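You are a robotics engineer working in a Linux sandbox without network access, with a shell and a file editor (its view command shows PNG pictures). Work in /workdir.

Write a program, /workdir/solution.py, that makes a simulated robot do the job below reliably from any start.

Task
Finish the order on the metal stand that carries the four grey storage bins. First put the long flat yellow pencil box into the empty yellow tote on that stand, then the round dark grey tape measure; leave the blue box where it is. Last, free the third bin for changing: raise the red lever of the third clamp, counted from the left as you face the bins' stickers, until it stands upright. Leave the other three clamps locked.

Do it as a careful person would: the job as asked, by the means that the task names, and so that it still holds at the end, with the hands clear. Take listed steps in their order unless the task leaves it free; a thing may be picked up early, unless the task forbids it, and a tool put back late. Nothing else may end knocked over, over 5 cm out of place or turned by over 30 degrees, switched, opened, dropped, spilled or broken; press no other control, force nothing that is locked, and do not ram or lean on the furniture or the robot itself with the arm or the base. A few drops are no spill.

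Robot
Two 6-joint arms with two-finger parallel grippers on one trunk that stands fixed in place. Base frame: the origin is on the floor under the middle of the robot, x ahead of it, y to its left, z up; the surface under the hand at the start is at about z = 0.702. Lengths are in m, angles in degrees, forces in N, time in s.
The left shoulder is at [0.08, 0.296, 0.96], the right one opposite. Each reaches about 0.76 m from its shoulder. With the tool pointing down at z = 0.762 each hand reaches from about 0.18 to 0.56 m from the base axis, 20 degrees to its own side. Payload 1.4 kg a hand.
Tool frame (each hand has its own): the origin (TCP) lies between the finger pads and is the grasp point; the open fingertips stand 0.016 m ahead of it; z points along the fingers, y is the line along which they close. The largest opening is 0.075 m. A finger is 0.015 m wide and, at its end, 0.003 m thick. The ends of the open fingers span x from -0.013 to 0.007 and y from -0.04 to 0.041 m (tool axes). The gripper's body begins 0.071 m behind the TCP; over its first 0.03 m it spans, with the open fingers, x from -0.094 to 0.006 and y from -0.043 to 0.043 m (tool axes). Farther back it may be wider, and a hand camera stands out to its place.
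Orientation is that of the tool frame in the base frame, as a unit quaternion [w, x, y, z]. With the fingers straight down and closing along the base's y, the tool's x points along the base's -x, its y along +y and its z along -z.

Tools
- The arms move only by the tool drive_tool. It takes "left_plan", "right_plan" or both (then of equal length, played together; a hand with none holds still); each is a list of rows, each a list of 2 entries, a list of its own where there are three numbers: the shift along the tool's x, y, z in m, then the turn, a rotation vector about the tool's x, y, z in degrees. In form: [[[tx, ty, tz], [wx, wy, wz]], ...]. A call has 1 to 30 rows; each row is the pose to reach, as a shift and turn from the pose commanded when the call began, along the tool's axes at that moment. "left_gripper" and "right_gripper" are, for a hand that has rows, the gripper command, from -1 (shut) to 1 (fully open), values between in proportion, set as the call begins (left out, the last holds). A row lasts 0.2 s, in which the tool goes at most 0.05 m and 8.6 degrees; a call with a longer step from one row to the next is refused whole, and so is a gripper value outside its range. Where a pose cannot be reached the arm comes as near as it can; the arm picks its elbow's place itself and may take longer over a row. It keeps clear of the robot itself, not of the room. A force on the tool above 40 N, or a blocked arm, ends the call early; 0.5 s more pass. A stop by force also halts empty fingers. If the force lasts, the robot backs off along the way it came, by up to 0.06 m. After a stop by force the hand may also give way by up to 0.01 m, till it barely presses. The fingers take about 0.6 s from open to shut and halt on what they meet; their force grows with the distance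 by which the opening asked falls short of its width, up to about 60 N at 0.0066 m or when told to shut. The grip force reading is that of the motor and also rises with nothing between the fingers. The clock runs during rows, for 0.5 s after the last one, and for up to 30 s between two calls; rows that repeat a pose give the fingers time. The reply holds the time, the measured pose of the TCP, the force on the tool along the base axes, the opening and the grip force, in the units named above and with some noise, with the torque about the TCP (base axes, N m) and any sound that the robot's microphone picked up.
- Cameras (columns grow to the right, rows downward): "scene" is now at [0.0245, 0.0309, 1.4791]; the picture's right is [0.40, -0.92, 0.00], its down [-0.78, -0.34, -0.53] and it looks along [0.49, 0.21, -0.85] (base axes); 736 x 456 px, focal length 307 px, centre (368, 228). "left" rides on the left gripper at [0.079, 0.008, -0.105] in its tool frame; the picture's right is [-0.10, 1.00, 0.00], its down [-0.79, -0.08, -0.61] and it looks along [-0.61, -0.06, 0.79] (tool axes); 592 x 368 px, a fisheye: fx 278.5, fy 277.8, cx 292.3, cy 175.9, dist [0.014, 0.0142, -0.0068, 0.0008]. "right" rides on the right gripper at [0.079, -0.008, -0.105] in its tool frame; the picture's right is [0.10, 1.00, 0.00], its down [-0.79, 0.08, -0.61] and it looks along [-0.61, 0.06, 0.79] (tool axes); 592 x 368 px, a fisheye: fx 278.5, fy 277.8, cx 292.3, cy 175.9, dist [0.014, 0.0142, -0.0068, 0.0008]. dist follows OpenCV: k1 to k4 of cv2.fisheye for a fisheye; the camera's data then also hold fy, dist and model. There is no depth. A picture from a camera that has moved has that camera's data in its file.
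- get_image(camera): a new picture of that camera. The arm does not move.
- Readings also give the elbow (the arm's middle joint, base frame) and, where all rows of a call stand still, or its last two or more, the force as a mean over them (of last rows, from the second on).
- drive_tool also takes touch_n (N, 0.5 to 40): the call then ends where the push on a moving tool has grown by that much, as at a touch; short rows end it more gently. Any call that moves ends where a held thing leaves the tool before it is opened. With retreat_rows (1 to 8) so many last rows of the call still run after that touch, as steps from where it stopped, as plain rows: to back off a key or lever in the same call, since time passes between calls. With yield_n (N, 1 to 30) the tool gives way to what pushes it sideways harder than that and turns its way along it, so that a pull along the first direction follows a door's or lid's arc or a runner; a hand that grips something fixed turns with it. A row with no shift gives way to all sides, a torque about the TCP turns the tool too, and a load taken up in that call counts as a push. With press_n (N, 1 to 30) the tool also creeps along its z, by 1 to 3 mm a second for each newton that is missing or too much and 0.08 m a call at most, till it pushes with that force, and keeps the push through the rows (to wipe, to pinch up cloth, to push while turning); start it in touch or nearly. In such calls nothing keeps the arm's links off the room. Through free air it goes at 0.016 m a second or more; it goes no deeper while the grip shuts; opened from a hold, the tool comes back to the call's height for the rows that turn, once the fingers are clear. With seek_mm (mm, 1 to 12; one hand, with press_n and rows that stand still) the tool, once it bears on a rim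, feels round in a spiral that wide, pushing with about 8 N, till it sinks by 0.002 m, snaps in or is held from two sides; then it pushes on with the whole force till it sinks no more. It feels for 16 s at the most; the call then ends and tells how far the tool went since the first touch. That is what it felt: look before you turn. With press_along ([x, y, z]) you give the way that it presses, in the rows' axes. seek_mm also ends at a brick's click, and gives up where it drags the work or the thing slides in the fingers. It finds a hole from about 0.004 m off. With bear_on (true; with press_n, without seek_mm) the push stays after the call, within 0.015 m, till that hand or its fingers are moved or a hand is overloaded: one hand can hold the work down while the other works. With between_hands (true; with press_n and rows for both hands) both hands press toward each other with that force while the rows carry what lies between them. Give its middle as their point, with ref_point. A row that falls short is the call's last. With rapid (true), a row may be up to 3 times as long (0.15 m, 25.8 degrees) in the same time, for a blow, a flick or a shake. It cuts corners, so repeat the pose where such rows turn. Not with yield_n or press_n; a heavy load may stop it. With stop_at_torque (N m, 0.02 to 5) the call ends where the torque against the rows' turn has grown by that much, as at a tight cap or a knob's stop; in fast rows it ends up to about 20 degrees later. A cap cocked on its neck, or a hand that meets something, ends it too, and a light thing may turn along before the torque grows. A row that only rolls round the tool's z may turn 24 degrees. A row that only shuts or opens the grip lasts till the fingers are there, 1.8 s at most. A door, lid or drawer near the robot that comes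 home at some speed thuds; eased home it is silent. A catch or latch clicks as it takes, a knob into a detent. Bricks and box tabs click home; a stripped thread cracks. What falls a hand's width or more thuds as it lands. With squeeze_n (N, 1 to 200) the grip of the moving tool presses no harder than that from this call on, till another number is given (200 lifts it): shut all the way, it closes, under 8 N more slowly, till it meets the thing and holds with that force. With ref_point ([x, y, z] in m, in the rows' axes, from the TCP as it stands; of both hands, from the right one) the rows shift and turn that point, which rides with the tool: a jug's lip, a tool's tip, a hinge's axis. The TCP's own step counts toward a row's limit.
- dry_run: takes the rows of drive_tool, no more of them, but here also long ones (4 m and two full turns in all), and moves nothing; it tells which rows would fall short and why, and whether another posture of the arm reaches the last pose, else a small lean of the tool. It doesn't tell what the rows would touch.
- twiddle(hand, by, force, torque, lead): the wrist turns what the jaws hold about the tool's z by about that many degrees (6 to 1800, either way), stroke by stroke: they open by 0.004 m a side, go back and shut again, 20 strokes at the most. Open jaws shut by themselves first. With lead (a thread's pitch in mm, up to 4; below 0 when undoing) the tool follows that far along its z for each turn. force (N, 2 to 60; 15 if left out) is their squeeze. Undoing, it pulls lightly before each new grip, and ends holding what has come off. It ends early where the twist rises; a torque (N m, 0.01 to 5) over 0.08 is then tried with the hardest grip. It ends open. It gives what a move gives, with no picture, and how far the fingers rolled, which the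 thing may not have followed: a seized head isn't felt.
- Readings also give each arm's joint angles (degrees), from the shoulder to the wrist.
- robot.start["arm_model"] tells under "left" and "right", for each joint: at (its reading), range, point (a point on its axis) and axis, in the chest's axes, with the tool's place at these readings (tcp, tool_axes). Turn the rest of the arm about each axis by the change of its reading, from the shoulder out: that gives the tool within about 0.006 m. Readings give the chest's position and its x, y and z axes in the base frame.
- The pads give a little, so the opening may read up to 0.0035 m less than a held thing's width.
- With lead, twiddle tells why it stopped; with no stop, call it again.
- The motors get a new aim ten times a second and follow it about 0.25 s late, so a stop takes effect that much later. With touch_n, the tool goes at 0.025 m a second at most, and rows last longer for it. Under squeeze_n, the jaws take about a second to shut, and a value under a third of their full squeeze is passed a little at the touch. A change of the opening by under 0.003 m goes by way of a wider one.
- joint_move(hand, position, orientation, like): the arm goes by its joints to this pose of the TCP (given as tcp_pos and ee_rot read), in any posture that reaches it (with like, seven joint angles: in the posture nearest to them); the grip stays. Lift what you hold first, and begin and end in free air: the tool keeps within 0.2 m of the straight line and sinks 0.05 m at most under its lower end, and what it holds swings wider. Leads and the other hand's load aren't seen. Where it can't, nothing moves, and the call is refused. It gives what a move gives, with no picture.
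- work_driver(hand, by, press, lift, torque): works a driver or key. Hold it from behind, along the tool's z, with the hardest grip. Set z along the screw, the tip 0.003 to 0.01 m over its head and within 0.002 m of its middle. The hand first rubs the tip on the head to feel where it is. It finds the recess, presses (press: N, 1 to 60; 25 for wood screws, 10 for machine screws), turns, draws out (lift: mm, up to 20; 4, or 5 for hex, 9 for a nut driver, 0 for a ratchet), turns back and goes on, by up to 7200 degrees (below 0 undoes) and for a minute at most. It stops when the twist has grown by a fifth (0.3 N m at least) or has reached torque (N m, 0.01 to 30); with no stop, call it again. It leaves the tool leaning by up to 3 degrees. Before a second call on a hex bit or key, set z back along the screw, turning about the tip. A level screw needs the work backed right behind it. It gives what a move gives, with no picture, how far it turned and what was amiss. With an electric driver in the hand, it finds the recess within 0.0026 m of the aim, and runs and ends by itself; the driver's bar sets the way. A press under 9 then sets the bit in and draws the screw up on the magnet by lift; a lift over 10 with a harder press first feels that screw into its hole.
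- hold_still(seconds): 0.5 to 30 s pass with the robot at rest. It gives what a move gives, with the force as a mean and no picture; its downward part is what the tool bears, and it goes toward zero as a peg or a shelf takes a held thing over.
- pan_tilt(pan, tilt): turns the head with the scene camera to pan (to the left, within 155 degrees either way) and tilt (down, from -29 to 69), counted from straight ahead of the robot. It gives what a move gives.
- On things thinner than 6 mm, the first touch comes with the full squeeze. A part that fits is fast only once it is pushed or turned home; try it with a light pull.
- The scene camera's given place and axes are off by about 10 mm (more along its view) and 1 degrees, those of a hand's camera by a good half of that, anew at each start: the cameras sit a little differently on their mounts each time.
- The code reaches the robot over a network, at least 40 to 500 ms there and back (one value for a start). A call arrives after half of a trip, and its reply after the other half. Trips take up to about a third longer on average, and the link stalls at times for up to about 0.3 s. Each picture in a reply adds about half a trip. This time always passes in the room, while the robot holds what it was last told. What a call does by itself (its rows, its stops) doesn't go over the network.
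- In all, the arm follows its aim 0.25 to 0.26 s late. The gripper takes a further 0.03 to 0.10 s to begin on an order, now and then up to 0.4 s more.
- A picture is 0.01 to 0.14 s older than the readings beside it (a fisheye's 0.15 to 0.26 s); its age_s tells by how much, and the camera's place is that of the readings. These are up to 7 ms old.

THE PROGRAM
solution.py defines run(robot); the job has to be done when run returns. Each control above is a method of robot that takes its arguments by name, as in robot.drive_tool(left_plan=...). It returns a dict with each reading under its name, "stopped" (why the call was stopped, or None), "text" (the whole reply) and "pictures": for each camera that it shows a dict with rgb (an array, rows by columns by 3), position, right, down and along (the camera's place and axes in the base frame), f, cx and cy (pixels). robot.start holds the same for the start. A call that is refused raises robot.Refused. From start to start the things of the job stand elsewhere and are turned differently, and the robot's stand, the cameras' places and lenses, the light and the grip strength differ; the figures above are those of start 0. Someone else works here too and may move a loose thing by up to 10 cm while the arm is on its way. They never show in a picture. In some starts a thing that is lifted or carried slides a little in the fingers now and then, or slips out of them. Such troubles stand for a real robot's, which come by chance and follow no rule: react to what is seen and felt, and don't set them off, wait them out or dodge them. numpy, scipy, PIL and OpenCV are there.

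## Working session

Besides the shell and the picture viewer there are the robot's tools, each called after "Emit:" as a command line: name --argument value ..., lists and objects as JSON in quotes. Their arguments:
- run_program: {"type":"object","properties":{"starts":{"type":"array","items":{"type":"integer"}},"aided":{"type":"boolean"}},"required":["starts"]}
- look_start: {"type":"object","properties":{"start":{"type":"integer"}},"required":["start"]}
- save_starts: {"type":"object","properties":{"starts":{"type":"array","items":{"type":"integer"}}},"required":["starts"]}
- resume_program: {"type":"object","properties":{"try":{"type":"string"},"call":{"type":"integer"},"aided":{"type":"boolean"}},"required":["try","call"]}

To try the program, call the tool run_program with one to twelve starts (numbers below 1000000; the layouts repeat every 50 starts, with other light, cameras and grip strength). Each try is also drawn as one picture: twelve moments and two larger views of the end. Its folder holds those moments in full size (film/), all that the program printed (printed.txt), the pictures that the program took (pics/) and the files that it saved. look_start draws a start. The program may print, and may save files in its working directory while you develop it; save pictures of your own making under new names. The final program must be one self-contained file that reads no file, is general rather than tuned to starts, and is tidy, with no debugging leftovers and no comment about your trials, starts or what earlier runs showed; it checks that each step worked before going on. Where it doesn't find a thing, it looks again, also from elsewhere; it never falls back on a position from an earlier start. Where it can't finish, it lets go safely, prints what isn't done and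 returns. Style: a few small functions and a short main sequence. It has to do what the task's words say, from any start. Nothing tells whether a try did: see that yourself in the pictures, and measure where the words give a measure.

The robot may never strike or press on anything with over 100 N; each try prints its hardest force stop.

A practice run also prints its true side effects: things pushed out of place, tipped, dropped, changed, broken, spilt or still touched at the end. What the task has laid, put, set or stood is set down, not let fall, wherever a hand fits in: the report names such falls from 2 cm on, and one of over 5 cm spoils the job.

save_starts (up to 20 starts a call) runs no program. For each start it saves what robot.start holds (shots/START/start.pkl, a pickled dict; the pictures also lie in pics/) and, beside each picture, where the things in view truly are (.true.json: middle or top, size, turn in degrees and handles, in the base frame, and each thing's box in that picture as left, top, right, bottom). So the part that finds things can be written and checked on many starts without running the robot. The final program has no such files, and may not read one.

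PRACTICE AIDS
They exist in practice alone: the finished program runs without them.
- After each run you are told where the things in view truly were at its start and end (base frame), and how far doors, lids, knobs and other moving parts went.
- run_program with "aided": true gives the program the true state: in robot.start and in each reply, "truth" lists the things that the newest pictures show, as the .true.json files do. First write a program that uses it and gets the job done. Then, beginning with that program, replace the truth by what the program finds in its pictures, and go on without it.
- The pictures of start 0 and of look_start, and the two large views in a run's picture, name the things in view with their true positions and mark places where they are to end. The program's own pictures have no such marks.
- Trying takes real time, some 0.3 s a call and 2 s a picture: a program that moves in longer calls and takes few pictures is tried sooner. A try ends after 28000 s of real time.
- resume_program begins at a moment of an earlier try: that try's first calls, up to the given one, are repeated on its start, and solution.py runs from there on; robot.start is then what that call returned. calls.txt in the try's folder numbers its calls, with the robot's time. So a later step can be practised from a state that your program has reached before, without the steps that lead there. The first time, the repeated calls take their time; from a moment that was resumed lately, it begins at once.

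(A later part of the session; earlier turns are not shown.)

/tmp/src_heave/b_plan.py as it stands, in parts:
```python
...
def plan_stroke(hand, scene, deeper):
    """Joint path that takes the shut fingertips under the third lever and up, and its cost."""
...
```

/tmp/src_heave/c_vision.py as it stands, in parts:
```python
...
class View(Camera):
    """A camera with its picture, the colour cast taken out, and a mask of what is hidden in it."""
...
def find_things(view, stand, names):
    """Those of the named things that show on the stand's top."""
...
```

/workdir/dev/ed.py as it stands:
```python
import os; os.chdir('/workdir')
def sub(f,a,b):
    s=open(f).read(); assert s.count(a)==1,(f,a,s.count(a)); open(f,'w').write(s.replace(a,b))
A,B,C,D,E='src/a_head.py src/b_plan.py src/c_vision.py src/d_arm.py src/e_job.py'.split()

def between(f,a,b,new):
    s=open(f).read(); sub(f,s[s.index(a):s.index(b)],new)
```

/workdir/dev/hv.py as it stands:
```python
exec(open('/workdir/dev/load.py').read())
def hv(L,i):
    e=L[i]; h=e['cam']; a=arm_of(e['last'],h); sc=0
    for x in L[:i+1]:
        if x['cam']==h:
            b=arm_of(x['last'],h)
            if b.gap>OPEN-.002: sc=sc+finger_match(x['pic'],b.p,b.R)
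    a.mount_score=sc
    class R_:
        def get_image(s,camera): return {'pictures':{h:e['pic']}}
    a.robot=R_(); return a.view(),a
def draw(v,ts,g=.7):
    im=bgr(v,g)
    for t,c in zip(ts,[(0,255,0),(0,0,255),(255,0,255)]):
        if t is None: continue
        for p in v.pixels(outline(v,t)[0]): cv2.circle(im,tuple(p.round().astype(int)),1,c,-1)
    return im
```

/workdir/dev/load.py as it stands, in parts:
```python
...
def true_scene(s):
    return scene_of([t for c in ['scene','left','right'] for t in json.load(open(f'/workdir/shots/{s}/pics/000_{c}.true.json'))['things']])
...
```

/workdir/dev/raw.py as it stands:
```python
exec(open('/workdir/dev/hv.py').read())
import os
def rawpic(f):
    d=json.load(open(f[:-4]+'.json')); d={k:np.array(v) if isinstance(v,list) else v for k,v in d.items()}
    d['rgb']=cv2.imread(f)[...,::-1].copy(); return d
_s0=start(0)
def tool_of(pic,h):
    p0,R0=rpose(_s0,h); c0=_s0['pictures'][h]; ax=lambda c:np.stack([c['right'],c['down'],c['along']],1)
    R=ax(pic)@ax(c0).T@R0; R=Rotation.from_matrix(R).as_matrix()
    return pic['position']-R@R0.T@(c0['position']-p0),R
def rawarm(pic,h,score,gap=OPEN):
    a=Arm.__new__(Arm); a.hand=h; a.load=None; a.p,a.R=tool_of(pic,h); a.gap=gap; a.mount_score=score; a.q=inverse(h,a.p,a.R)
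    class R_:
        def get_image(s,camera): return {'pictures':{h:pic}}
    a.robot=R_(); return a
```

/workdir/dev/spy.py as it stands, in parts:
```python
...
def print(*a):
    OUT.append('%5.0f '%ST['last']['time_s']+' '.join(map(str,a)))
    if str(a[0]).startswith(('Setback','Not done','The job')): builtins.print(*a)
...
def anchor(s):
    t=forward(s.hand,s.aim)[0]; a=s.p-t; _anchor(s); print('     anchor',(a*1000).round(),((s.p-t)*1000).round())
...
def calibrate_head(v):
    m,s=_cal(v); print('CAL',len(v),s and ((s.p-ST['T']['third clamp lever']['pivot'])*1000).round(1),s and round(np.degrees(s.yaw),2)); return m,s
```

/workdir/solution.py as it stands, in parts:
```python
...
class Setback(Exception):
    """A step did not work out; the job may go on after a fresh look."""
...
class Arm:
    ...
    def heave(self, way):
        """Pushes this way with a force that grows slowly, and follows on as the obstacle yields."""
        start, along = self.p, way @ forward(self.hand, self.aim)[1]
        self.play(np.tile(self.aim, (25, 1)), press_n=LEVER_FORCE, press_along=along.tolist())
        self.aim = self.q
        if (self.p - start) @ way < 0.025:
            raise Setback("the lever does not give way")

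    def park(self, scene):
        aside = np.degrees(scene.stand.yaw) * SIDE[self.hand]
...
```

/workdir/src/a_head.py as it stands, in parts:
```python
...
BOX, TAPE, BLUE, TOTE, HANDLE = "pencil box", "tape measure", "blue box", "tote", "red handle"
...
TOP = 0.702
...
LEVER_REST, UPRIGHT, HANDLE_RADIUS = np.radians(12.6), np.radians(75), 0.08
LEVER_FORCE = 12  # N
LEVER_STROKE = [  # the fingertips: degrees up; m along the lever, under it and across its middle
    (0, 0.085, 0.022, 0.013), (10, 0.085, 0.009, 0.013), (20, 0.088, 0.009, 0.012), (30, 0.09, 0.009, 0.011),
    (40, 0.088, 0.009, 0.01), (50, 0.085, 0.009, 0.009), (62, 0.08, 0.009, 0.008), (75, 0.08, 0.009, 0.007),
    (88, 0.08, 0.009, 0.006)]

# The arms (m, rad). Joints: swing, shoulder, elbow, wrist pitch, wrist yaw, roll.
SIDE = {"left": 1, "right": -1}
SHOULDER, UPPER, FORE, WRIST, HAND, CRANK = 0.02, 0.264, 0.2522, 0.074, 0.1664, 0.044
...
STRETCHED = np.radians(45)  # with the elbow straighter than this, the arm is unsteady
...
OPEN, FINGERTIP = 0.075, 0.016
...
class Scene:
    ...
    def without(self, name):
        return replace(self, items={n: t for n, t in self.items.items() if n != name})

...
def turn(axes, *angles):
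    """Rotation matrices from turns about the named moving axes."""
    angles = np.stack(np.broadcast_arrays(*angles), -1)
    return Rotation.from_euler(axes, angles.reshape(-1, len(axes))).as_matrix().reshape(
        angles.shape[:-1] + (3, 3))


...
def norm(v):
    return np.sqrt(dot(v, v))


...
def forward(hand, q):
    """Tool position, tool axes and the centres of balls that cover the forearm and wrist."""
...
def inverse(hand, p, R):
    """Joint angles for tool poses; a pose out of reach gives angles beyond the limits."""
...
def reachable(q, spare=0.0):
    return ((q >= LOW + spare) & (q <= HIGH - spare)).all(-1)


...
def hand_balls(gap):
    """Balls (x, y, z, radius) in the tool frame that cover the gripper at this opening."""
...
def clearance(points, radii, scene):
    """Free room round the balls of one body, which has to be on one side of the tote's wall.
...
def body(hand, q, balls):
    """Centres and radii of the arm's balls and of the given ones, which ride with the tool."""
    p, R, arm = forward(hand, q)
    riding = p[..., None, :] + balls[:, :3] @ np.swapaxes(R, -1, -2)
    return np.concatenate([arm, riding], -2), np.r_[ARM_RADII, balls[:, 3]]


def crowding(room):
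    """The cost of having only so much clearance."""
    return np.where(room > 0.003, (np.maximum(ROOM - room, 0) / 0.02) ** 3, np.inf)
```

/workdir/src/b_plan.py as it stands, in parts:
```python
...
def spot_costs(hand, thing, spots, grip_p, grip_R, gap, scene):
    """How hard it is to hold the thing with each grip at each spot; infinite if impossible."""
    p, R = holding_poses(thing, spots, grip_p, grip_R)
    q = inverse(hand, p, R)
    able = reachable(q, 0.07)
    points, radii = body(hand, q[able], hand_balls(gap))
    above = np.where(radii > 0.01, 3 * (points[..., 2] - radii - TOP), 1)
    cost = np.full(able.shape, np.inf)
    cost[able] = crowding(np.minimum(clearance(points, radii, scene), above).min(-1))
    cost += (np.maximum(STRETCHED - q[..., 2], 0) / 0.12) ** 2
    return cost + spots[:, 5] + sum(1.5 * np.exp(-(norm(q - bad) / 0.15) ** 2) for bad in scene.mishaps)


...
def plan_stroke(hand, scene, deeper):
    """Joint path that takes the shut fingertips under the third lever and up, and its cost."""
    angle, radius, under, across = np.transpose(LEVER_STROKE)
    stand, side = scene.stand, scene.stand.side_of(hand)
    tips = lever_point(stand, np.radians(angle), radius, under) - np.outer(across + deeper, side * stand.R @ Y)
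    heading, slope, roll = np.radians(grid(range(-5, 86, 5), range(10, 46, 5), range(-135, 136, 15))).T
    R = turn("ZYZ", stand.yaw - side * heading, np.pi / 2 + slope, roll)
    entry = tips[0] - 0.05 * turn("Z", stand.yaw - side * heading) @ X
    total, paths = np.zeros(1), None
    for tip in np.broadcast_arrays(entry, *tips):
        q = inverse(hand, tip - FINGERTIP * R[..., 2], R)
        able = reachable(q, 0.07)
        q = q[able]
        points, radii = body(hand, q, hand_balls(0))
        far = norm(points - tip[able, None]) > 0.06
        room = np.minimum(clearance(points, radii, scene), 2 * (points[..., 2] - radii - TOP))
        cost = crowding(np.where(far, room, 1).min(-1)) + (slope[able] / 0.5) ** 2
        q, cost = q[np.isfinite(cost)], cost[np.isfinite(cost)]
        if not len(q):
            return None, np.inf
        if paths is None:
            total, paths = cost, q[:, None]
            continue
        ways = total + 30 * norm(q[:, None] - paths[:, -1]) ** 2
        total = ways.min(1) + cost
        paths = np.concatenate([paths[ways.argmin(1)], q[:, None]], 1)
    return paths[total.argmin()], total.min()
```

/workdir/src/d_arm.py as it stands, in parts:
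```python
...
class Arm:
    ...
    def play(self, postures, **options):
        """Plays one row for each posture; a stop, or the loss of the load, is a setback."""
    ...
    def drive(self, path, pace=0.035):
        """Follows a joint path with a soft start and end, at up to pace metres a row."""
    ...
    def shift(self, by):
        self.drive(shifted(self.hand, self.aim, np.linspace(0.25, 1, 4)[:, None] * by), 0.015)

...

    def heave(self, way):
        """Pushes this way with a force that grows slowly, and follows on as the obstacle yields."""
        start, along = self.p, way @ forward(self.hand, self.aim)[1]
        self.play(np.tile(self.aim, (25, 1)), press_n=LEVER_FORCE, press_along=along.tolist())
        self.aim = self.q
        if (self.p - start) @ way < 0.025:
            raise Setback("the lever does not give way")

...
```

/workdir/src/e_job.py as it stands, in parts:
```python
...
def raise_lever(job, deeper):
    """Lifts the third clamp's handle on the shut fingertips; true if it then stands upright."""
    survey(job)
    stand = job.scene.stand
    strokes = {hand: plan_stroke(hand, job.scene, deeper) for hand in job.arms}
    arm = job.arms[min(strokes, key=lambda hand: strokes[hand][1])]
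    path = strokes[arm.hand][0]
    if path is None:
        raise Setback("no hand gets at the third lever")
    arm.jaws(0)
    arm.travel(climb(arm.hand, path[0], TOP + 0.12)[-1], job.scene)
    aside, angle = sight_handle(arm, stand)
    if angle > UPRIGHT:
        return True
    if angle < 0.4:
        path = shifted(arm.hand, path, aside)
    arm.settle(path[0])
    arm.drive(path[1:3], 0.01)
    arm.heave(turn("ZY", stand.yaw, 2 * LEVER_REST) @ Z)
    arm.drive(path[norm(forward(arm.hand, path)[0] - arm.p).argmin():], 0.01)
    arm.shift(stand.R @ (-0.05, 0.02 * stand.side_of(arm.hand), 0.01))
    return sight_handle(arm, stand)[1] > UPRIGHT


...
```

View /workdir/runs/044_start236/film.png

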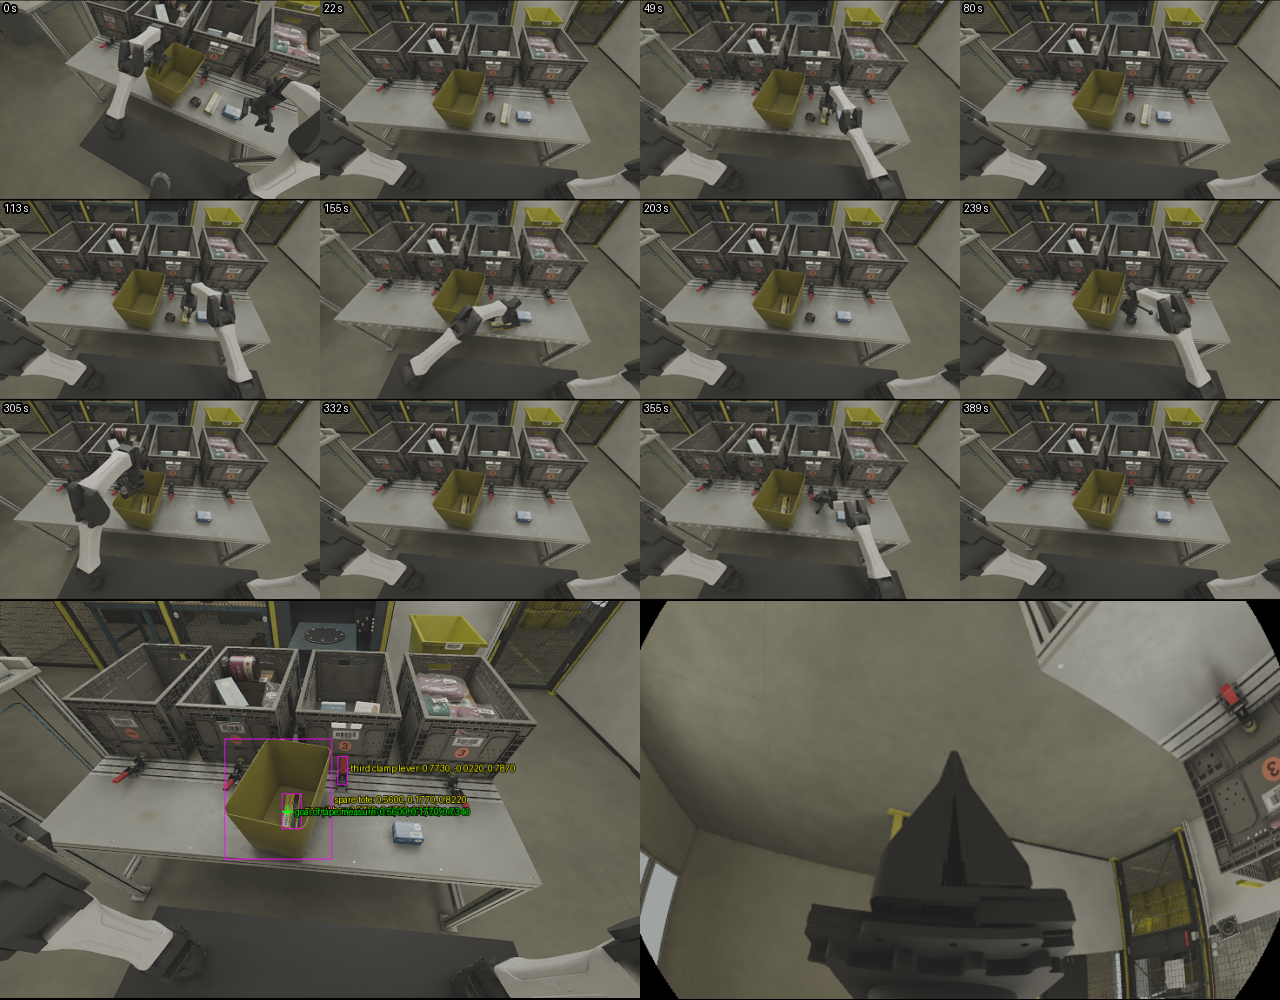

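```bash
cd /workdir && awk '{printf "%s:%s:%s ", $1,$2,substr($4,1,1)}' runs/044_start236/calls.txt; echo; ls runs/044_start236/pics/*.png | xargs -n1 basename | cut -c1-5 | tr '\n' ' '; echo; echo; awk '{printf "%s:%s:%s ", $1,$2,substr($4,1,1)}' runs/044_start230/calls.txt; echo; ls runs/044_start230/pics/*.png | xargs -n1 basename | cut -c1-5 | tr '\n' ' '
cat > dev/t23.py <<'EOF'
exec(open('/workdir/dev/raw.py').read())
import sys,glob
d=sys.argv[1]+'/pics/'
fs=sorted(glob.glob(d+'*_scene.png'))
views=[View(rawpic(f)) for f in fs[1:7]]
m,stand=calibrate_head(views)
for f in fs[7:]:
    v=View(rawpic(f),m); ts=find_things(v,stand,[TOTE,BLUE,BOX,TAPE])
    print(f[-13:-10],*[f'{n[:4]} {t.p[:2]} {np.degrees(t.yaw):.0f}{"*"*int(t.tipped)} ({t.share:.1f})' for n,t in ts.items()])
EOF
echo; python dev/t23.py runs/044_start230
```

```text
1:5.0:d 2:6.1:j 3:11.1:d 4:12.1:j 5:14.3:p 6:14.7:g 7:16.8:p 8:17.1:g 9:19.1:p 10:19.5:g 11:21.2:p 12:21.6:g 13:23.7:p 14:24.0:g 15:26.1:p 16:26.4:g 17:29.2:p 18:29.5:g 19:36.9:d 20:42.8:d 21:43.1:g 22:46.1:d 23:47.1:d 24:47.4:g 25:49.0:d 26:50.1:d 27:51.1:d 28:52.1:d 29:53.7:d 30:54.8:d 31:55.8:d 32:56.8:d 33:57.9:d 34:58.9:d 35:60.0:d 36:61.1:d 37:62.9:d 38:65.5:d 39:66.8:p 40:67.1:g 41:68.6:d 42:70.0:d 43:71.8:d 44:77.6:d 45:78.7:j 46:80.0:p 47:80.3:g 48:88.0:d 49:93.9:d 50:94.2:g 51:97.2:d 52:97.5:g 53:99.0:d 54:100.5:d 55:101.5:d 56:102.5:d 57:103.7:d 58:104.7:d 59:106.4:d 60:107.4:d 61:109.6:d 62:111.7:d 63:113.0:p 64:113.3:g 65:117.2:d 66:118.8:d 67:120.0:d 68:121.0:d 69:122.1:d 70:123.1:d 71:124.1:d 72:125.2:d 73:126.2:d 74:127.2:d 75:129.2:d 76:129.5:g 77:135.5:d 78:136.6:j 79:137.9:p 80:138.2:g 81:142.3:d 82:147.3:d 83:151.8:d 84:152.1:g 85:155.1:d 86:156.1:d 87:156.4:g 88:157.9:d 89:159.0:d 90:160.1:d 91:161.1:d 92:162.1:d 93:163.2:d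 94:164.2:d 95:165.9:d 96:167.7:d 97:169.7:d 98:171.0:p 99:171.4:g 100:176.3:d 101:177.7:p 102:178.0:g 103:181.3:d 104:183.1:d 105:184.2:d 106:185.2:d 107:186.2:d 108:187.3:d 109:188.3:d 110:189.4:d 111:190.6:d 112:192.8:d 113:193.1:g 114:200.3:d 115:201.4:j 116:202.7:p 117:203.0:g 118:204.6:p 119:205.0:g 120:207.0:p 121:207.4:g 122:209.0:p 123:209.4:g 124:213.8:d 125:220.2:d 126:220.5:g 127:223.7:d 128:224.0:g 129:225.7:d 130:226.7:d 131:227.8:d 132:228.8:d 133:229.9:d 134:230.9:d 135:232.8:d 136:235.2:d 137:237.8:d 138:239.1:p 139:239.4:g 140:242.3:d 141:243.9:d 142:245.0:d 143:246.0:d 144:247.1:d 145:248.1:d 146:249.2:d 147:250.2:d 148:252.7:d 149:253.7:d 150:255.8:d 151:262.1:d 152:263.2:j 153:264.5:p 154:264.8:g 155:266.6:p 156:266.9:g 157:270.9:d 158:275.8:d 159:280.3:d 160:280.6:g 161:283.6:d 162:283.9:g 163:285.5:d 164:286.8:d 165:287.8:d 166:288.9:d 167:290.0:d 168:291.6:d 169:292.6:d 170:294.1:d 171:296.2:d 172:297.5:p 173:297.9:g 174:303.3:d 175:304.6:p 176:305.0:g 177:308.5:d 178:310.3:d 179:311.4:d 180:312.7:d 181:313.7:d 182:314.8:d 183:315.8:d 184:316.8:d 185:318.0:d 186:320.1:d 187:320.4:g 188:327.2:d 189:328.2:j 190:329.5:p 191:329.9:g 192:331.6:p 193:332.0:g 194:333.9:p 195:334.2:g 196:335.9:p 197:336.2:g 198:340.0:d 199:346.7:d 200:347.1:g 201:349.6:d 202:350.7:d 203:351.7:d 204:354.5:d 205:355.5:d 206:356.6:d 207:358.1:d 208:362.6:d 209:366.6:d 210:367.7:j 211:369.0:p 212:369.3:g 213:371.0:p 214:371.3:g 215:373.4:d 216:380.1:d 217:380.4:g 218:387.6:d 219:388.6:j 
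000_l 000_r 000_s 008_s 010_s 012_s 014_s 016_s 018_s 020_s 025_r 028_r 048_s 056_s 061_r 063_r 078_s 092_r 097_s 102_l 106_l 119_s 122_s 134_l 139_s 141_s 143_s 145_s 148_r 151_r 163_s 179_s 181_s 185_l 188_l 199_s 202_s 213_l 218_s 220_s 222_s 224_s 227_r 240_s 242_s 245_r 

1:5.0:d 2:5.9:j 3:10.2:d 4:11.0:j 5:13.2:p 6:13.4:g 7:15.2:p 8:15.4:g 9:17.2:p 10:17.4:g 11:18.9:p 12:19.1:g 13:21.0:p 14:21.2:g 15:23.1:p 16:23.3:g 17:25.8:p 18:26.0:g 19:35.7:d 20:41.2:d 21:41.4:g 22:44.1:d 23:44.2:g 24:45.6:d 25:46.5:d 26:47.3:d 27:48.2:d 28:49.1:d 29:50.1:d 30:51.0:d 31:52.4:d 32:53.3:d 33:55.4:d 34:57.3:d 35:58.5:p 36:58.6:g 37:61.4:d 38:62.6:d 39:64.3:d 40:70.0:d 41:70.8:j 42:72.0:p 43:72.2:g 44:81.6:d 45:87.2:d 46:87.4:g 47:90.1:d 48:91.0:d 49:91.2:g 50:92.5:d 51:93.4:d 52:94.3:d 53:95.2:d 54:96.7:d 55:98.4:d 56:100.3:d 57:101.4:p 58:101.6:g 59:108.2:d 60:109.9:d 61:110.8:d 62:111.7:d 63:112.5:d 64:113.4:d 65:114.3:d 66:115.2:d 67:116.3:d 68:118.2:d 69:118.3:g 70:122.9:d 71:126.8:d 72:127.7:j 73:128.8:p 74:129.0:g 75:133.6:d 76:138.2:d 77:142.3:d 78:142.4:g 79:145.2:d 80:146.1:d 81:146.3:g 82:147.6:d 83:148.5:d 84:149.4:d 85:150.8:d 86:152.5:d 87:154.4:d 88:155.6:p 89:155.8:g 90:161.3:d 91:162.5:p 92:162.7:g 93:166.1:d 94:167.8:d 95:168.6:d 96:169.5:d 97:170.4:d 98:171.3:d 99:172.2:d 100:173.1:d 101:173.9:d 102:174.8:d 103:175.9:d 104:177.0:d 105:178.9:d 106:179.1:g 107:185.9:d 108:186.8:j 109:187.9:p 110:188.1:g 111:189.6:p 112:189.8:g 113:192.4:p 114:192.6:g 115:198.1:d 116:198.2:g 117:203.2:d 118:204.0:j 119:214.3:p 120:214.5:g 121:216.0:p 122:216.1:g 123:218.0:d 124:222.6:d 125:226.7:d 126:226.8:g 127:229.8:d 128:229.9:g 129:231.3:d 130:232.2:d 131:233.1:d 132:234.0:d 133:234.9:d 134:236.6:d 135:237.5:d 136:238.4:d 137:240.7:d 138:242.6:d 139:243.8:p 140:243.9:g 141:249.2:d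 142:250.4:p 143:250.6:g 144:253.4:d 145:254.9:d 146:255.8:d 147:256.7:d 148:257.6:d 149:258.5:d 150:259.4:d 151:260.3:d 152:261.4:d 153:263.3:d 154:263.4:g 155:269.4:d 156:270.3:j 157:271.5:p 158:271.6:g 159:273.1:p 160:273.3:g 161:274.9:p 162:275.1:g 163:276.6:p 164:276.8:g 165:281.6:d 166:288.1:d 167:288.3:g 168:291.1:d 169:292.0:d 170:292.9:d 171:295.5:d 172:296.4:d 173:297.4:d 174:301.1:d 175:302.9:d 176:303.1:g 177:307.7:d 178:311.5:d 179:312.4:j 
000_l 000_r 000_s 008_s 010_s 012_s 014_s 016_s 018_s 020_s 025_r 027_r 043_s 052_s 057_r 060_r 071_s 084_r 090_s 095_l 099_l 108_s 111_s 126_l 131_s 133_s 135_s 137_l 143_s 145_s 149_l 152_l 165_s 168_s 179_l 184_s 186_s 188_s 190_s 193_r 203_r 
020 tote [0.605 0.268] -18 (0.7) blue [ 0.477 -0.32 ] -89 (0.9) penc [ 0.542 -0.196] -17 (0.8) tape [ 0.497 -0.084] 13 (0.9)
043 tote [0.605 0.268] -18 (0.7) blue [ 0.477 -0.321] -90 (0.9) penc [ 0.557 -0.208] -15 (0.5) tape [ 0.528 -0.41 ] 4 (0.4)
052 tote [0.605 0.268] -18 (0.7) blue [ 0.477 -0.321] -89 (0.9) penc [ 0.549 -0.196] -16 (0.8) tape [ 0.497 -0.084] 12 (0.9)
071 tote [0.605 0.268] -18 (0.7) blue [ 0.477 -0.321] -90 (0.9) penc [ 0.558 -0.208] -14 (0.4) tape [ 0.506 -0.443] 11 (0.5)
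090 tote [0.605 0.268] -18 (0.7) blue [ 0.477 -0.32 ] -89 (0.9) penc [0.484 0.03 ] -42 (0.9) tape [ 0.497 -0.084] 12 (0.8)
108 tote [0.607 0.27 ] -18 (0.5) blue [ 0.477 -0.321] -89 (0.9) penc [0.478 0.028] -45* (0.7) tape [ 0.497 -0.084] 12 (0.8)
111 tote [0.604 0.266] -18 (0.5) blue [ 0.477 -0.321] -89 (0.9) tape [ 0.497 -0.084] 12 (0.9)
131 tote [0.613 0.247] -15 (0.7) blue [ 0.477 -0.32 ] -89 (0.9) tape [ 0.497 -0.084] 12 (0.9)
133 tote [0.614 0.248] -15 (0.7) blue [ 0.477 -0.32 ] -90 (0.9) tape [ 0.497 -0.084] 12 (0.9)
135 tote [0.613 0.248] -15 (0.7) blue [ 0.477 -0.321] -89 (0.8) tape [ 0.497 -0.085] 10 (0.8)
143 tote [0.613 0.248] -15 (0.7) blue [ 0.477 -0.32 ] -90 (0.9) tape [ 0.497 -0.084] 12 (0.9)
145 tote [0.614 0.248] -15 (0.7) blue [ 0.477 -0.32 ] -89 (0.9) tape [ 0.497 -0.084] 12 (0.9)
165 tote [0.615 0.249] -15 (0.6) blue [ 0.477 -0.321] -89 (0.9) tape [ 0.569 -0.148] -30 (0.6)
168 tote [0.614 0.245] -16 (0.6) blue [ 0.477 -0.32 ] -89 (0.9) tape [0.686 0.72 ] 63 (0.4)
184 tote [0.613 0.248] -15 (0.7) blue [ 0.477 -0.32 ] -89 (0.9)
186 tote [0.613 0.248] -15 (0.7) blue [ 0.477 -0.32 ] -89 (0.9)
188 tote [0.614 0.248] -15 (0.7) blue [ 0.477 -0.32 ] -89 (0.9)
190 tote [0.613 0.248] -15 (0.7) blue [ 0.477 -0.32 ] -89 (0.9)
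```

View /workdir/runs/044_start230/film.png

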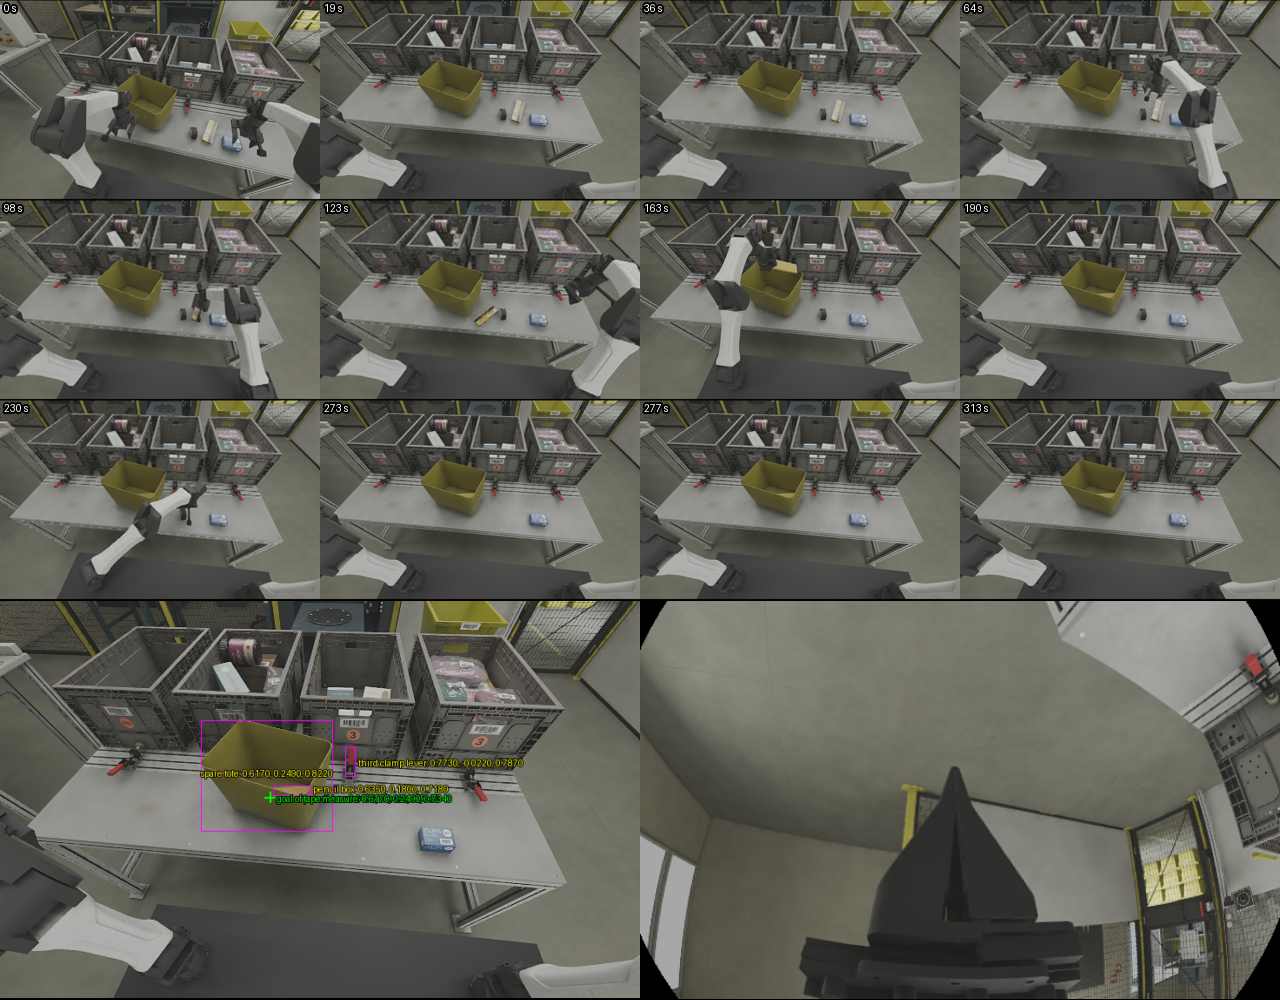

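```bash
cd /workdir && cat dev/stress.py | head -40; ls shots | tr '\n' ' '
```

```text
import os; os.environ['OMP_NUM_THREADS']='1'; os.environ['OPENBLAS_NUM_THREADS']='1'
exec(open('/workdir/dev/load.py').read())
from multiprocessing import Pool
MODE=sys.argv[3] if len(sys.argv)>3 else ''
def restand(sc,new):
    f=lambda t:replace(t,p=new.at(sc.stand.local(t.p)),R=new.R@sc.stand.R.T@t.R)
    return Scene(new,f(sc.tote),{n:f(t) for n,t in sc.items.items()})
def make(k):
    rng=np.random.default_rng(k); sc=true_scene(k%50)
    if sc.stand is None or len(sc.items)<3: return None
    if MODE=='yaw': sc=restand(sc,Stand(.479,-.511,-np.pi/4))
    if MODE=='yaw+': sc=restand(sc,Stand(.7,.3,np.pi/4))
    if k>=50:
        n=[BOX,TAPE,TAPE][rng.integers(3)]
        for _ in range(200):
            t=sc.items[n]; a=rng.uniform(0,6.3); half=t.half
            if n==TAPE and rng.random()<.4: half=half[[0,2,1]]
            t=Thing(n,np.r_[t.p[:2]+rng.uniform(.03,.1)*np.array([np.cos(a),np.sin(a)]),TOP+half[2]],turn('Z',t.yaw+rng.normal()*.7),half)
            b=thing_balls(t)
            if clearance(b[:,:3],b[:,3],sc.without(n)).min()>.02 and not sc.in_tote(t.p) and sc.stand.from_edge(b[:,:3]).min()>.02: sc.items[n]=t; break
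    return sc
def sim(k):
    sc=make(k); log=[]; worst=[1,'']; edge=[1]
    if not sc: return k,'skip',[],worst,edge
    rest={h:resting_posture(h,np.degrees(sc.stand.yaw)*SIDE[h]) for h in SIDE}
    def go(h,a,b,balls,tag):
        path=route(h,a,b,balls,sc); r=travel_room(h,path,balls,sc).min()
        if r<worst[0]: worst[:]=round(r,3),tag
        if 'carry' in tag: edge[0]=min(edge[0],round(sc.stand.from_edge(forward(h,path)[0]).min(),3))
        return b
    try:
        for name,later in((BOX,TAPE),(TAPE,None)):
            while not sc.in_tote(sc.items[name].p):
                if len(log)>7: raise Setback('loop')
                m=plan_move(name,sc,later); h=m.hand; t=m.thing; log.append('%s%s%s%.0f'%(t.name[0],'*'*int(t.tipped),h[0],m.cost))
                if not np.isfinite(m.cost): raise Setback('push')
                if not sc.in_tote(m.goal): log[-1]+='(%.2f,%.2f)'%tuple(sc.stand.local(m.goal[:3])[:2])
                p,R=m.pose(m.origin); top=(t.p[2]+t.half[2]+tips_below(R,OPEN)-p[2])*Z
                go(h,rest[h],reach(h,p+top+.04*Z,R),hand_balls(OPEN),'app')
                a=Arm.__new__(Arm); a.gap=2*t.half[1]; a.load=replace(sc.items.pop(t.name),p=-m.grip_p[0]@m.grip_R[0],R=m.grip_R[0].T)
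0 1 10 11 12 13 14 15 16 17 18 19 2 20 21 22 23 24 25 26 27 28 29 3 30 31 32 33 34 35 36 37 38 39 4 40 41 42 43 44 45 46 47 48 49 5 6 7 8 9 
```

```bash
cd /workdir && cat > dev/t24.py <<'EOF'
exec(open('/workdir/dev/load.py').read())
for k in range(50):
    sc=true_scene(k)
    if sc.stand is None or sc.tote is None: print(k,'skip'); continue
    sc=sc.without(BOX).without(TAPE)
    st={h:plan_stroke(h,sc,0) for h in SIDE}; h=min(st,key=lambda h:st[h][1]); path=st[h][0]
    if path is None: print(k,'NONE'); continue
    p,R,_=forward(h,path[2]); w=turn("ZY", sc.stand.yaw, 2 * LEVER_REST) @ Z
    q=inverse(h,p+np.linspace(0,.08,5)[:,None]*w,R[None].repeat(5,0))
    B=hand_balls(0)[[0,1,2,3,4,8,9,13,14]]
    print(k,h[0],'%.0f'%st[h][1],np.degrees(path[2]).round().astype(int),'minelbow %.0f'%np.degrees(path[:,2].min()),'end %.0f'%np.degrees(q[-1,2]),'' if reachable(q).all() else 'UNREACH','room %.0f %.0f'%tuple(1000*clearance(*body(h,x,B),sc).min() for x in(path,q)))
EOF
python dev/t24.py | sed 's/  */ /g'
```

```text
0 r 9 [ 16 69 96 -59 18 -80] minelbow 70 end 90 room 40 57
1 r 8 [ 30 69 98 -62 5 -76] minelbow 77 end 94 room 40 57
2 r 10 [ 3 78 69 -36 45 60] minelbow 48 end 58 room 43 62
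3 r 8 [ 20 63 116 -72 28 -83] minelbow 97 end 113 room 36 35
4 r 10 [ 8 82 60 -30 45 59] minelbow 45 end 46 room 35 63
5 r 8 [ 30 69 98 -62 5 -76] minelbow 77 end 94 room 40 57
6 r 8 [ 30 69 98 -62 5 -76] minelbow 77 end 94 room 40 40
7 r 7 [ 34 65 110 -70 1 -75] minelbow 93 end 108 room 40 57
8 r 8 [ 26 67 104 -66 4 -76] minelbow 84 end 101 room 34 60
9 r 8 [ 27 64 117 -76 7 -77] minelbow 100 end 115 room 40 32
10 r 9 [ 8 75 76 -38 50 57] minelbow 61 end 67 room 42 50
11 r 8 [ 22 66 105 -66 17 -80] minelbow 83 end 101 room 40 47
12 r 9 [ 9 80 67 -37 40 62] minelbow 51 end 56 room 53 70
13 r 8 [ 26 67 104 -66 4 -76] minelbow 84 end 101 room 34 60
14 r 8 [ 28 68 98 -62 12 -78] minelbow 77 end 94 room 33 34
15 r 8 [ 24 67 105 -66 10 -78] minelbow 84 end 101 room 40 57
16 r 12 [ 13 83 57 -30 40 47] minelbow 37 end 41 room 31 49
17 r 8 [ 18 65 110 -69 17 -80] minelbow 89 end 106 room 40 57
18 r 9 [ 16 69 96 -59 18 -80] minelbow 70 end 90 room 40 57
19 r 9 [ 9 80 67 -37 40 62] minelbow 51 end 56 room 52 70
20 r 8 [ 26 68 98 -61 18 -80] minelbow 76 end 94 room 42 58
21 r 9 [ 9 80 67 -37 40 62] minelbow 51 end 56 room 53 70
22 r 8 [ 24 67 105 -66 10 -78] minelbow 84 end 101 room 40 45
23 r 9 [ 9 80 67 -37 40 62] minelbow 51 end 56 room 53 70
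24 r 17 [ 8 84 44 -4 52 17] minelbow 33 end 14 UNREACH room 22 34
25 r 8 [ 18 65 110 -69 17 -80] minelbow 89 end 106 room 40 57
26 r 9 [ 14 69 95 -58 25 -82] minelbow 68 end 89 room 40 28
27 r 9 [ 9 80 67 -37 40 62] minelbow 51 end 56 room 53 70
28 r 8 [ 3 66 100 -53 49 57] minelbow 85 end 95 room 53 73
29 r 8 [ 27 64 117 -76 7 -77] minelbow 100 end 115 room 40 53
30 r 10 [ 13 85 55 -29 40 62] minelbow 42 end 39 room 53 76
31 r 13 [ 13 83 57 -30 40 47] minelbow 37 end 41 room 28 47
32 r 8 [ 24 67 105 -66 10 -78] minelbow 84 end 101 room 40 41
33 r 8 [ 28 68 98 -62 12 -78] minelbow 77 end 94 room 38 37
34 r 9 [ 3 72 84 -42 50 57] minelbow 70 end 76 room 52 76
35 r 10 [ 13 85 55 -29 40 62] minelbow 33 end 39 room 40 76
36 r 10 [ 13 85 55 -29 40 62] minelbow 42 end 39 room 48 76
37 r 8 [ 18 65 110 -69 17 -80] minelbow 89 end 106 room 40 57
38 r 8 [ 24 65 105 -59 10 -94] minelbow 84 end 100 room 41 62
39 r 9 [ 9 80 67 -37 40 62] minelbow 51 end 56 room 52 70
40 r 8 [ 24 67 105 -66 10 -78] minelbow 84 end 101 room 40 36
41 r 8 [ 23 63 117 -74 22 -81] minelbow 99 end 114 room 33 35
42 r 8 [ 18 65 110 -69 17 -80] minelbow 89 end 106 room 40 57
43 r 8 [ 18 65 110 -69 17 -80] minelbow 89 end 106 room 40 57
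44 r 9 [-47 58 135 -72 59 49] minelbow 112 end 132 room 32 59
45 r 8 [ 18 62 122 -78 21 -81] minelbow 104 end 119 room 42 43
46 r 8 [ 27 64 117 -76 7 -77] minelbow 100 end 115 room 40 57
47 r 10 [ 13 85 55 -29 40 62] minelbow 42 end 39 room 33 76
48 r 9 [ 7 71 84 -34 59 48] minelbow 66 end 75 room 26 32
49 r 9 [ 8 70 89 -43 54 53] minelbow 73 end 82 room 29 42
```

```bash
cd /workdir && cp -r src /tmp/src_press1 && cat > /tmp/e.py <<'EOF'
exec(open('/workdir/dev/ed.py').read())
between(A,'LEVER_STROKE =','\n# The arms (m, rad)','''LEVER_STROKE = [  # the fingertips: degrees up; m along the lever, under it and across its middle
    (0, 0.085, 0.022, 0.013), (10, 0.085, 0.009, 0.013), (58, 0.102, 0.009, 0.009),
    (73, 0.085, 0.009, 0.007), (88, 0.08, 0.009, 0.006)]
HEAVED = 3  # the stage of that stroke, its entry counted too, by which the lever has snapped free
''')
s=open(B).read()
s=s[:s.index('    total, paths = np.zeros(1), None')]+'''    total, paths, before = None, None, None
    for stage, tip in enumerate(np.broadcast_arrays(entry, *tips)):
        q = inverse(hand, tip - FINGERTIP * R[..., 2], R)
        able = np.flatnonzero(reachable(q, 0.07))
        if not len(able):
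            return None, np.inf
        q = q[able]
        points, radii = body(hand, q, hand_balls(0))
        far = norm(points - tip[able, None]) > 0.06
        room = np.minimum(clearance(points, radii, scene), 2 * (points[..., 2] - radii - TOP))
        cost = crowding(np.where(far, room, 1).min(-1)) + strain(q) + (slope[able] / 0.5) ** 2
        if stage == 0:
            total, paths = cost, q[:, None]
        else:
            turning = Rotation.from_matrix(R[able]).as_quat() @ Rotation.from_matrix(R[before]).as_quat().T
            ways = total + 30 * norm(q[:, None] - paths[:, -1]) ** 2
            if stage == HEAVED:
                ways = np.where(able[:, None] == before, total, np.inf)  # a heave cannot turn the tool
            total = ways.min(1) + cost
            paths = np.concatenate([paths[ways.argmin(1)], q[:, None]], 1)
        before = able
    return paths[total.argmin()], total.min()
'''
s=s.replace("            turning = Rotation.from_matrix(R[able]).as_quat() @ Rotation.from_matrix(R[before]).as_quat().T\n","")
open(B,'w').write(s)
sub(B,'''    cost += (np.maximum(STRETCHED - q[..., 2], 0) / 0.12) ** 2
''','''    cost += strain(q)
''')
open(A,'a').write('''

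def strain(q):
    """The cost of a posture's nearly straight elbow."""
    return (np.maximum(STRETCHED - q[..., 2], 0) / 0.12) ** 2
''')
sub(D,'''    def heave(self, way):
        """Pushes this way with a force that grows slowly, and follows on as the obstacle yields."""
        start, along = self.p, way @ forward(self.hand, self.aim)[1]
        self.play(np.tile(self.aim, (25, 1)), press_n=LEVER_FORCE, press_along=along.tolist())
''','''    def heave(self, goal):
        """Pushes toward a posture with a force that grows slowly, and follows on as the lever yields."""
        start, (p, R, _) = self.p, forward(self.hand, np.array([self.aim, goal]))
        way = (p[1] - p[0]) / norm(p[1] - p[0])
        self.play(np.tile(self.aim, (25, 1)), press_n=LEVER_FORCE, press_along=(way @ R[0]).tolist())
''')
sub(E,'''    path = strokes[arm.hand][0]
    if path is None:''','''    path, cost = strokes[arm.hand]
    if not np.isfinite(cost):''')
between(E,'    arm.drive(path[1:3], 0.01)','    arm.shift(stand.R @ (-0.05','''    arm.drive(path[1:HEAVED], 0.01)
    arm.heave(path[HEAVED])
    arm.drive(path[HEAVED + 1:], 0.01)
''')
EOF
python /tmp/e.py; tail -12 src/a_head.py; python dev/t24.py | sed 's/  */ /g'
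```

```text
def crowding(room):
    """The cost of having only so much clearance."""
    return np.where(room > 0.003, (np.maximum(ROOM - room, 0) / 0.02) ** 3, np.inf)




def strain(q):
    """The cost of a posture's nearly straight elbow."""
    return (np.maximum(STRETCHED - q[..., 2], 0) / 0.12) ** 2
0 r 8 [ 18 69 96 -60 12 -78] minelbow 71 end 91 room 46 60
1 r 8 [ 14 75 78 -44 39 62] minelbow 55 end 70 room 53 76
2 r 9 [ 10 70 92 -52 38 -87] minelbow 67 end 85 room 30 33
3 r 7 [ 9 68 94 -49 49 57] minelbow 78 end 88 room 53 82
4 r 9 [ 9 80 67 -37 40 62] minelbow 45 end 56 room 35 59
5 r 8 [ 14 75 78 -44 39 62] minelbow 55 end 70 room 53 76
6 r 8 [ 14 75 78 -44 39 62] minelbow 55 end 70 room 53 76
7 r 7 [ 36 65 109 -70 -5 -74] minelbow 92 end 107 room 58 60
8 r 8 [ 26 67 104 -66 4 -76] minelbow 83 end 101 room 43 60
9 r 7 [ 25 63 117 -75 14 -79] minelbow 100 end 115 room 44 40
10 r 8 [ 8 75 76 -38 50 57] minelbow 53 end 67 room 53 50
11 r 8 [ 8 75 76 -38 50 57] minelbow 53 end 67 room 53 82
12 r 9 [ 9 80 67 -37 40 62] minelbow 43 end 56 room 53 70
13 r 8 [ 26 67 104 -66 4 -76] minelbow 83 end 101 room 47 60
14 r 8 [ 14 75 78 -44 39 62] minelbow 55 end 70 room 53 76
15 r 8 [ 26 67 104 -66 4 -76] minelbow 83 end 101 room 58 60
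16 r 13 [ 14 80 63 -35 34 50] minelbow 40 end 51 room 31 44
17 r 7 [ 22 65 109 -70 3 -76] minelbow 89 end 106 room 51 47
18 r 8 [ 18 69 96 -60 12 -78] minelbow 71 end 91 room 46 57
19 r 9 [ 9 80 67 -37 40 62] minelbow 43 end 56 room 52 70
20 r 8 [ 14 75 78 -44 39 62] minelbow 55 end 70 room 53 76
21 r 9 [ 9 80 67 -37 40 62] minelbow 43 end 56 room 53 70
22 r 8 [ 8 75 76 -38 50 57] minelbow 53 end 67 room 53 82
23 r 9 [ 9 80 67 -37 40 62] minelbow 43 end 56 room 53 70
24 r 25 [ 10 74 66 -22 41 11] minelbow 40 end 49 room 13 27
25 r 7 [ 22 65 109 -70 3 -76] minelbow 89 end 106 room 57 53
26 r 9 [ 12 70 94 -56 32 -84] minelbow 69 end 88 room 39 36
27 r 9 [ 9 80 67 -37 40 62] minelbow 43 end 56 room 53 70
28 r 7 [ 3 66 100 -53 49 57] minelbow 85 end 95 room 53 73
29 r 7 [ 30 64 116 -75 0 -75] minelbow 100 end 114 room 50 45
30 r 10 [ 29 72 81 -43 1 -75] minelbow 53 end 74 room 46 47
31 r 13 [ 14 80 63 -35 34 50] minelbow 40 end 51 room 31 35
32 r 8 [ 8 75 76 -38 50 57] minelbow 53 end 67 room 53 82
33 r 8 [ 14 75 78 -44 39 62] minelbow 55 end 70 room 53 76
34 r 7 [ 3 72 84 -42 50 57] minelbow 63 end 76 room 52 76
35 r 10 [ 22 74 82 -49 27 -83] minelbow 52 end 75 room 33 33
36 r 10 [ 14 82 62 -35 35 64] minelbow 40 end 50 room 46 70
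37 r 7 [ 22 65 109 -70 3 -76] minelbow 89 end 106 room 58 63
38 r 8 [ 8 75 76 -38 50 57] minelbow 53 end 67 room 47 82
39 r 9 [ 33 77 74 -43 -32 -65] minelbow 52 end 68 room 57 71
40 r 8 [ 8 75 76 -38 50 57] minelbow 53 end 67 room 53 82
41 r 7 [ 9 68 94 -49 49 57] minelbow 78 end 88 room 53 82
42 r 7 [ 22 65 109 -70 3 -76] minelbow 89 end 106 room 58 54
43 r 7 [ 22 65 109 -70 3 -76] minelbow 89 end 106 room 58 63
44 r 7 [ 1 51 142 -72 -47 -37] minelbow 130 end 140 room 35 35
45 r 7 [ 18 62 122 -78 21 -81] minelbow 104 end 119 room 42 43
46 r 7 [ 30 64 116 -75 0 -75] minelbow 100 end 114 room 58 60
47 r 10 [ 24 74 83 -51 21 -81] minelbow 53 end 77 room 34 31
48 r 7 [ 7 71 84 -34 59 48] minelbow 65 end 75 room 26 32
49 r 7 [ 8 70 89 -43 54 53] minelbow 72 end 82 room 29 42
```

```bash
cd /workdir && cat > /tmp/e.py <<'EOF'
exec(open('/workdir/dev/ed.py').read())
sub(A,'\n\n\n\n\ndef strain','\n\n\ndef strain')
sub(B,'ways = np.where(able[:, None] == before, total, np.inf)  # a heave cannot turn the tool','ways += 15 * (able[:, None] != before)  # a heave does not turn the tool')
sub(D,'''            raise Setback("the lever does not give way")
''','''            raise Setback("the lever does not give way")
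        self.anchor()
''')
s=open(B).read(); print(repr(s[:30])); 
if not s.startswith('\n\n'): open(B,'w').write('\n\n'+s)
s=open('dev/spy.py').read().replace("s and ((s.p-ST['T']['third clamp lever']['pivot'])*1000).round(1)","s and 'third clamp lever' in ST['T'] and ((s.p-ST['T']['third clamp lever']['pivot'])*1000).round(1)"); open('dev/spy.py','w').write(s)
EOF
python /tmp/e.py; python dev/t24.py | sed 's/  */ /g' | grep -E "^(24|16|44) "; cat src/[a-e]_*.py > solution.py; python -m pyflakes solution.py; python -m pycodestyle --max-line-length=112 solution.py | head; awk 'length>112{print FILENAME": "FNR}' solution.py; grep -n -B4 -A2 "^# -----" solution.py | head -60 | cut -c1-60
```

```text
'# ----------------------------'
16 r 18 [ 14 80 63 -35 34 50] minelbow 40 end 51 room 31 44
24 r 31 [ 9 78 65 -31 44 30] minelbow 43 end 51 room 11 9
44 r 13 [ 2 53 140 -73 -48 -51] minelbow 130 end 139 room 29 29
113-    def in_tote(self, place):
114-        return outside_tote(place[:3], self.tote) < 0
115-
116-
117:# ------------------------------------------------------
118-
119-def turn(axes, *angles):
--
279-    """The cost of a posture's nearly straight elbow."""
280-    return (np.maximum(STRETCHED - q[..., 2], 0) / 0.12)
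281-
282-
283:# ------------------------------------------------------
284-
285-def densify(path, step=0.04):
--
621-        before = able
622-    return paths[total.argmin()], total.min()
623-
624-
625:# ------------------------------------------------------
626-
627-class Camera:
--
916-    things = [locate(view, ways_to_lie(name, places), 0.
917-    return {thing.name: thing for thing in things if thi
918-
919-
920:# ------------------------------------------------------
921-
922-class Arm:
--
1058-        self.park(scene)
1059-        return view
1060-
1061-
1062:# -----------------------------------------------------
1063-
1064-class Job:
python3.13: No module named pyflakes
python3.13: No module named pycodestyle
```

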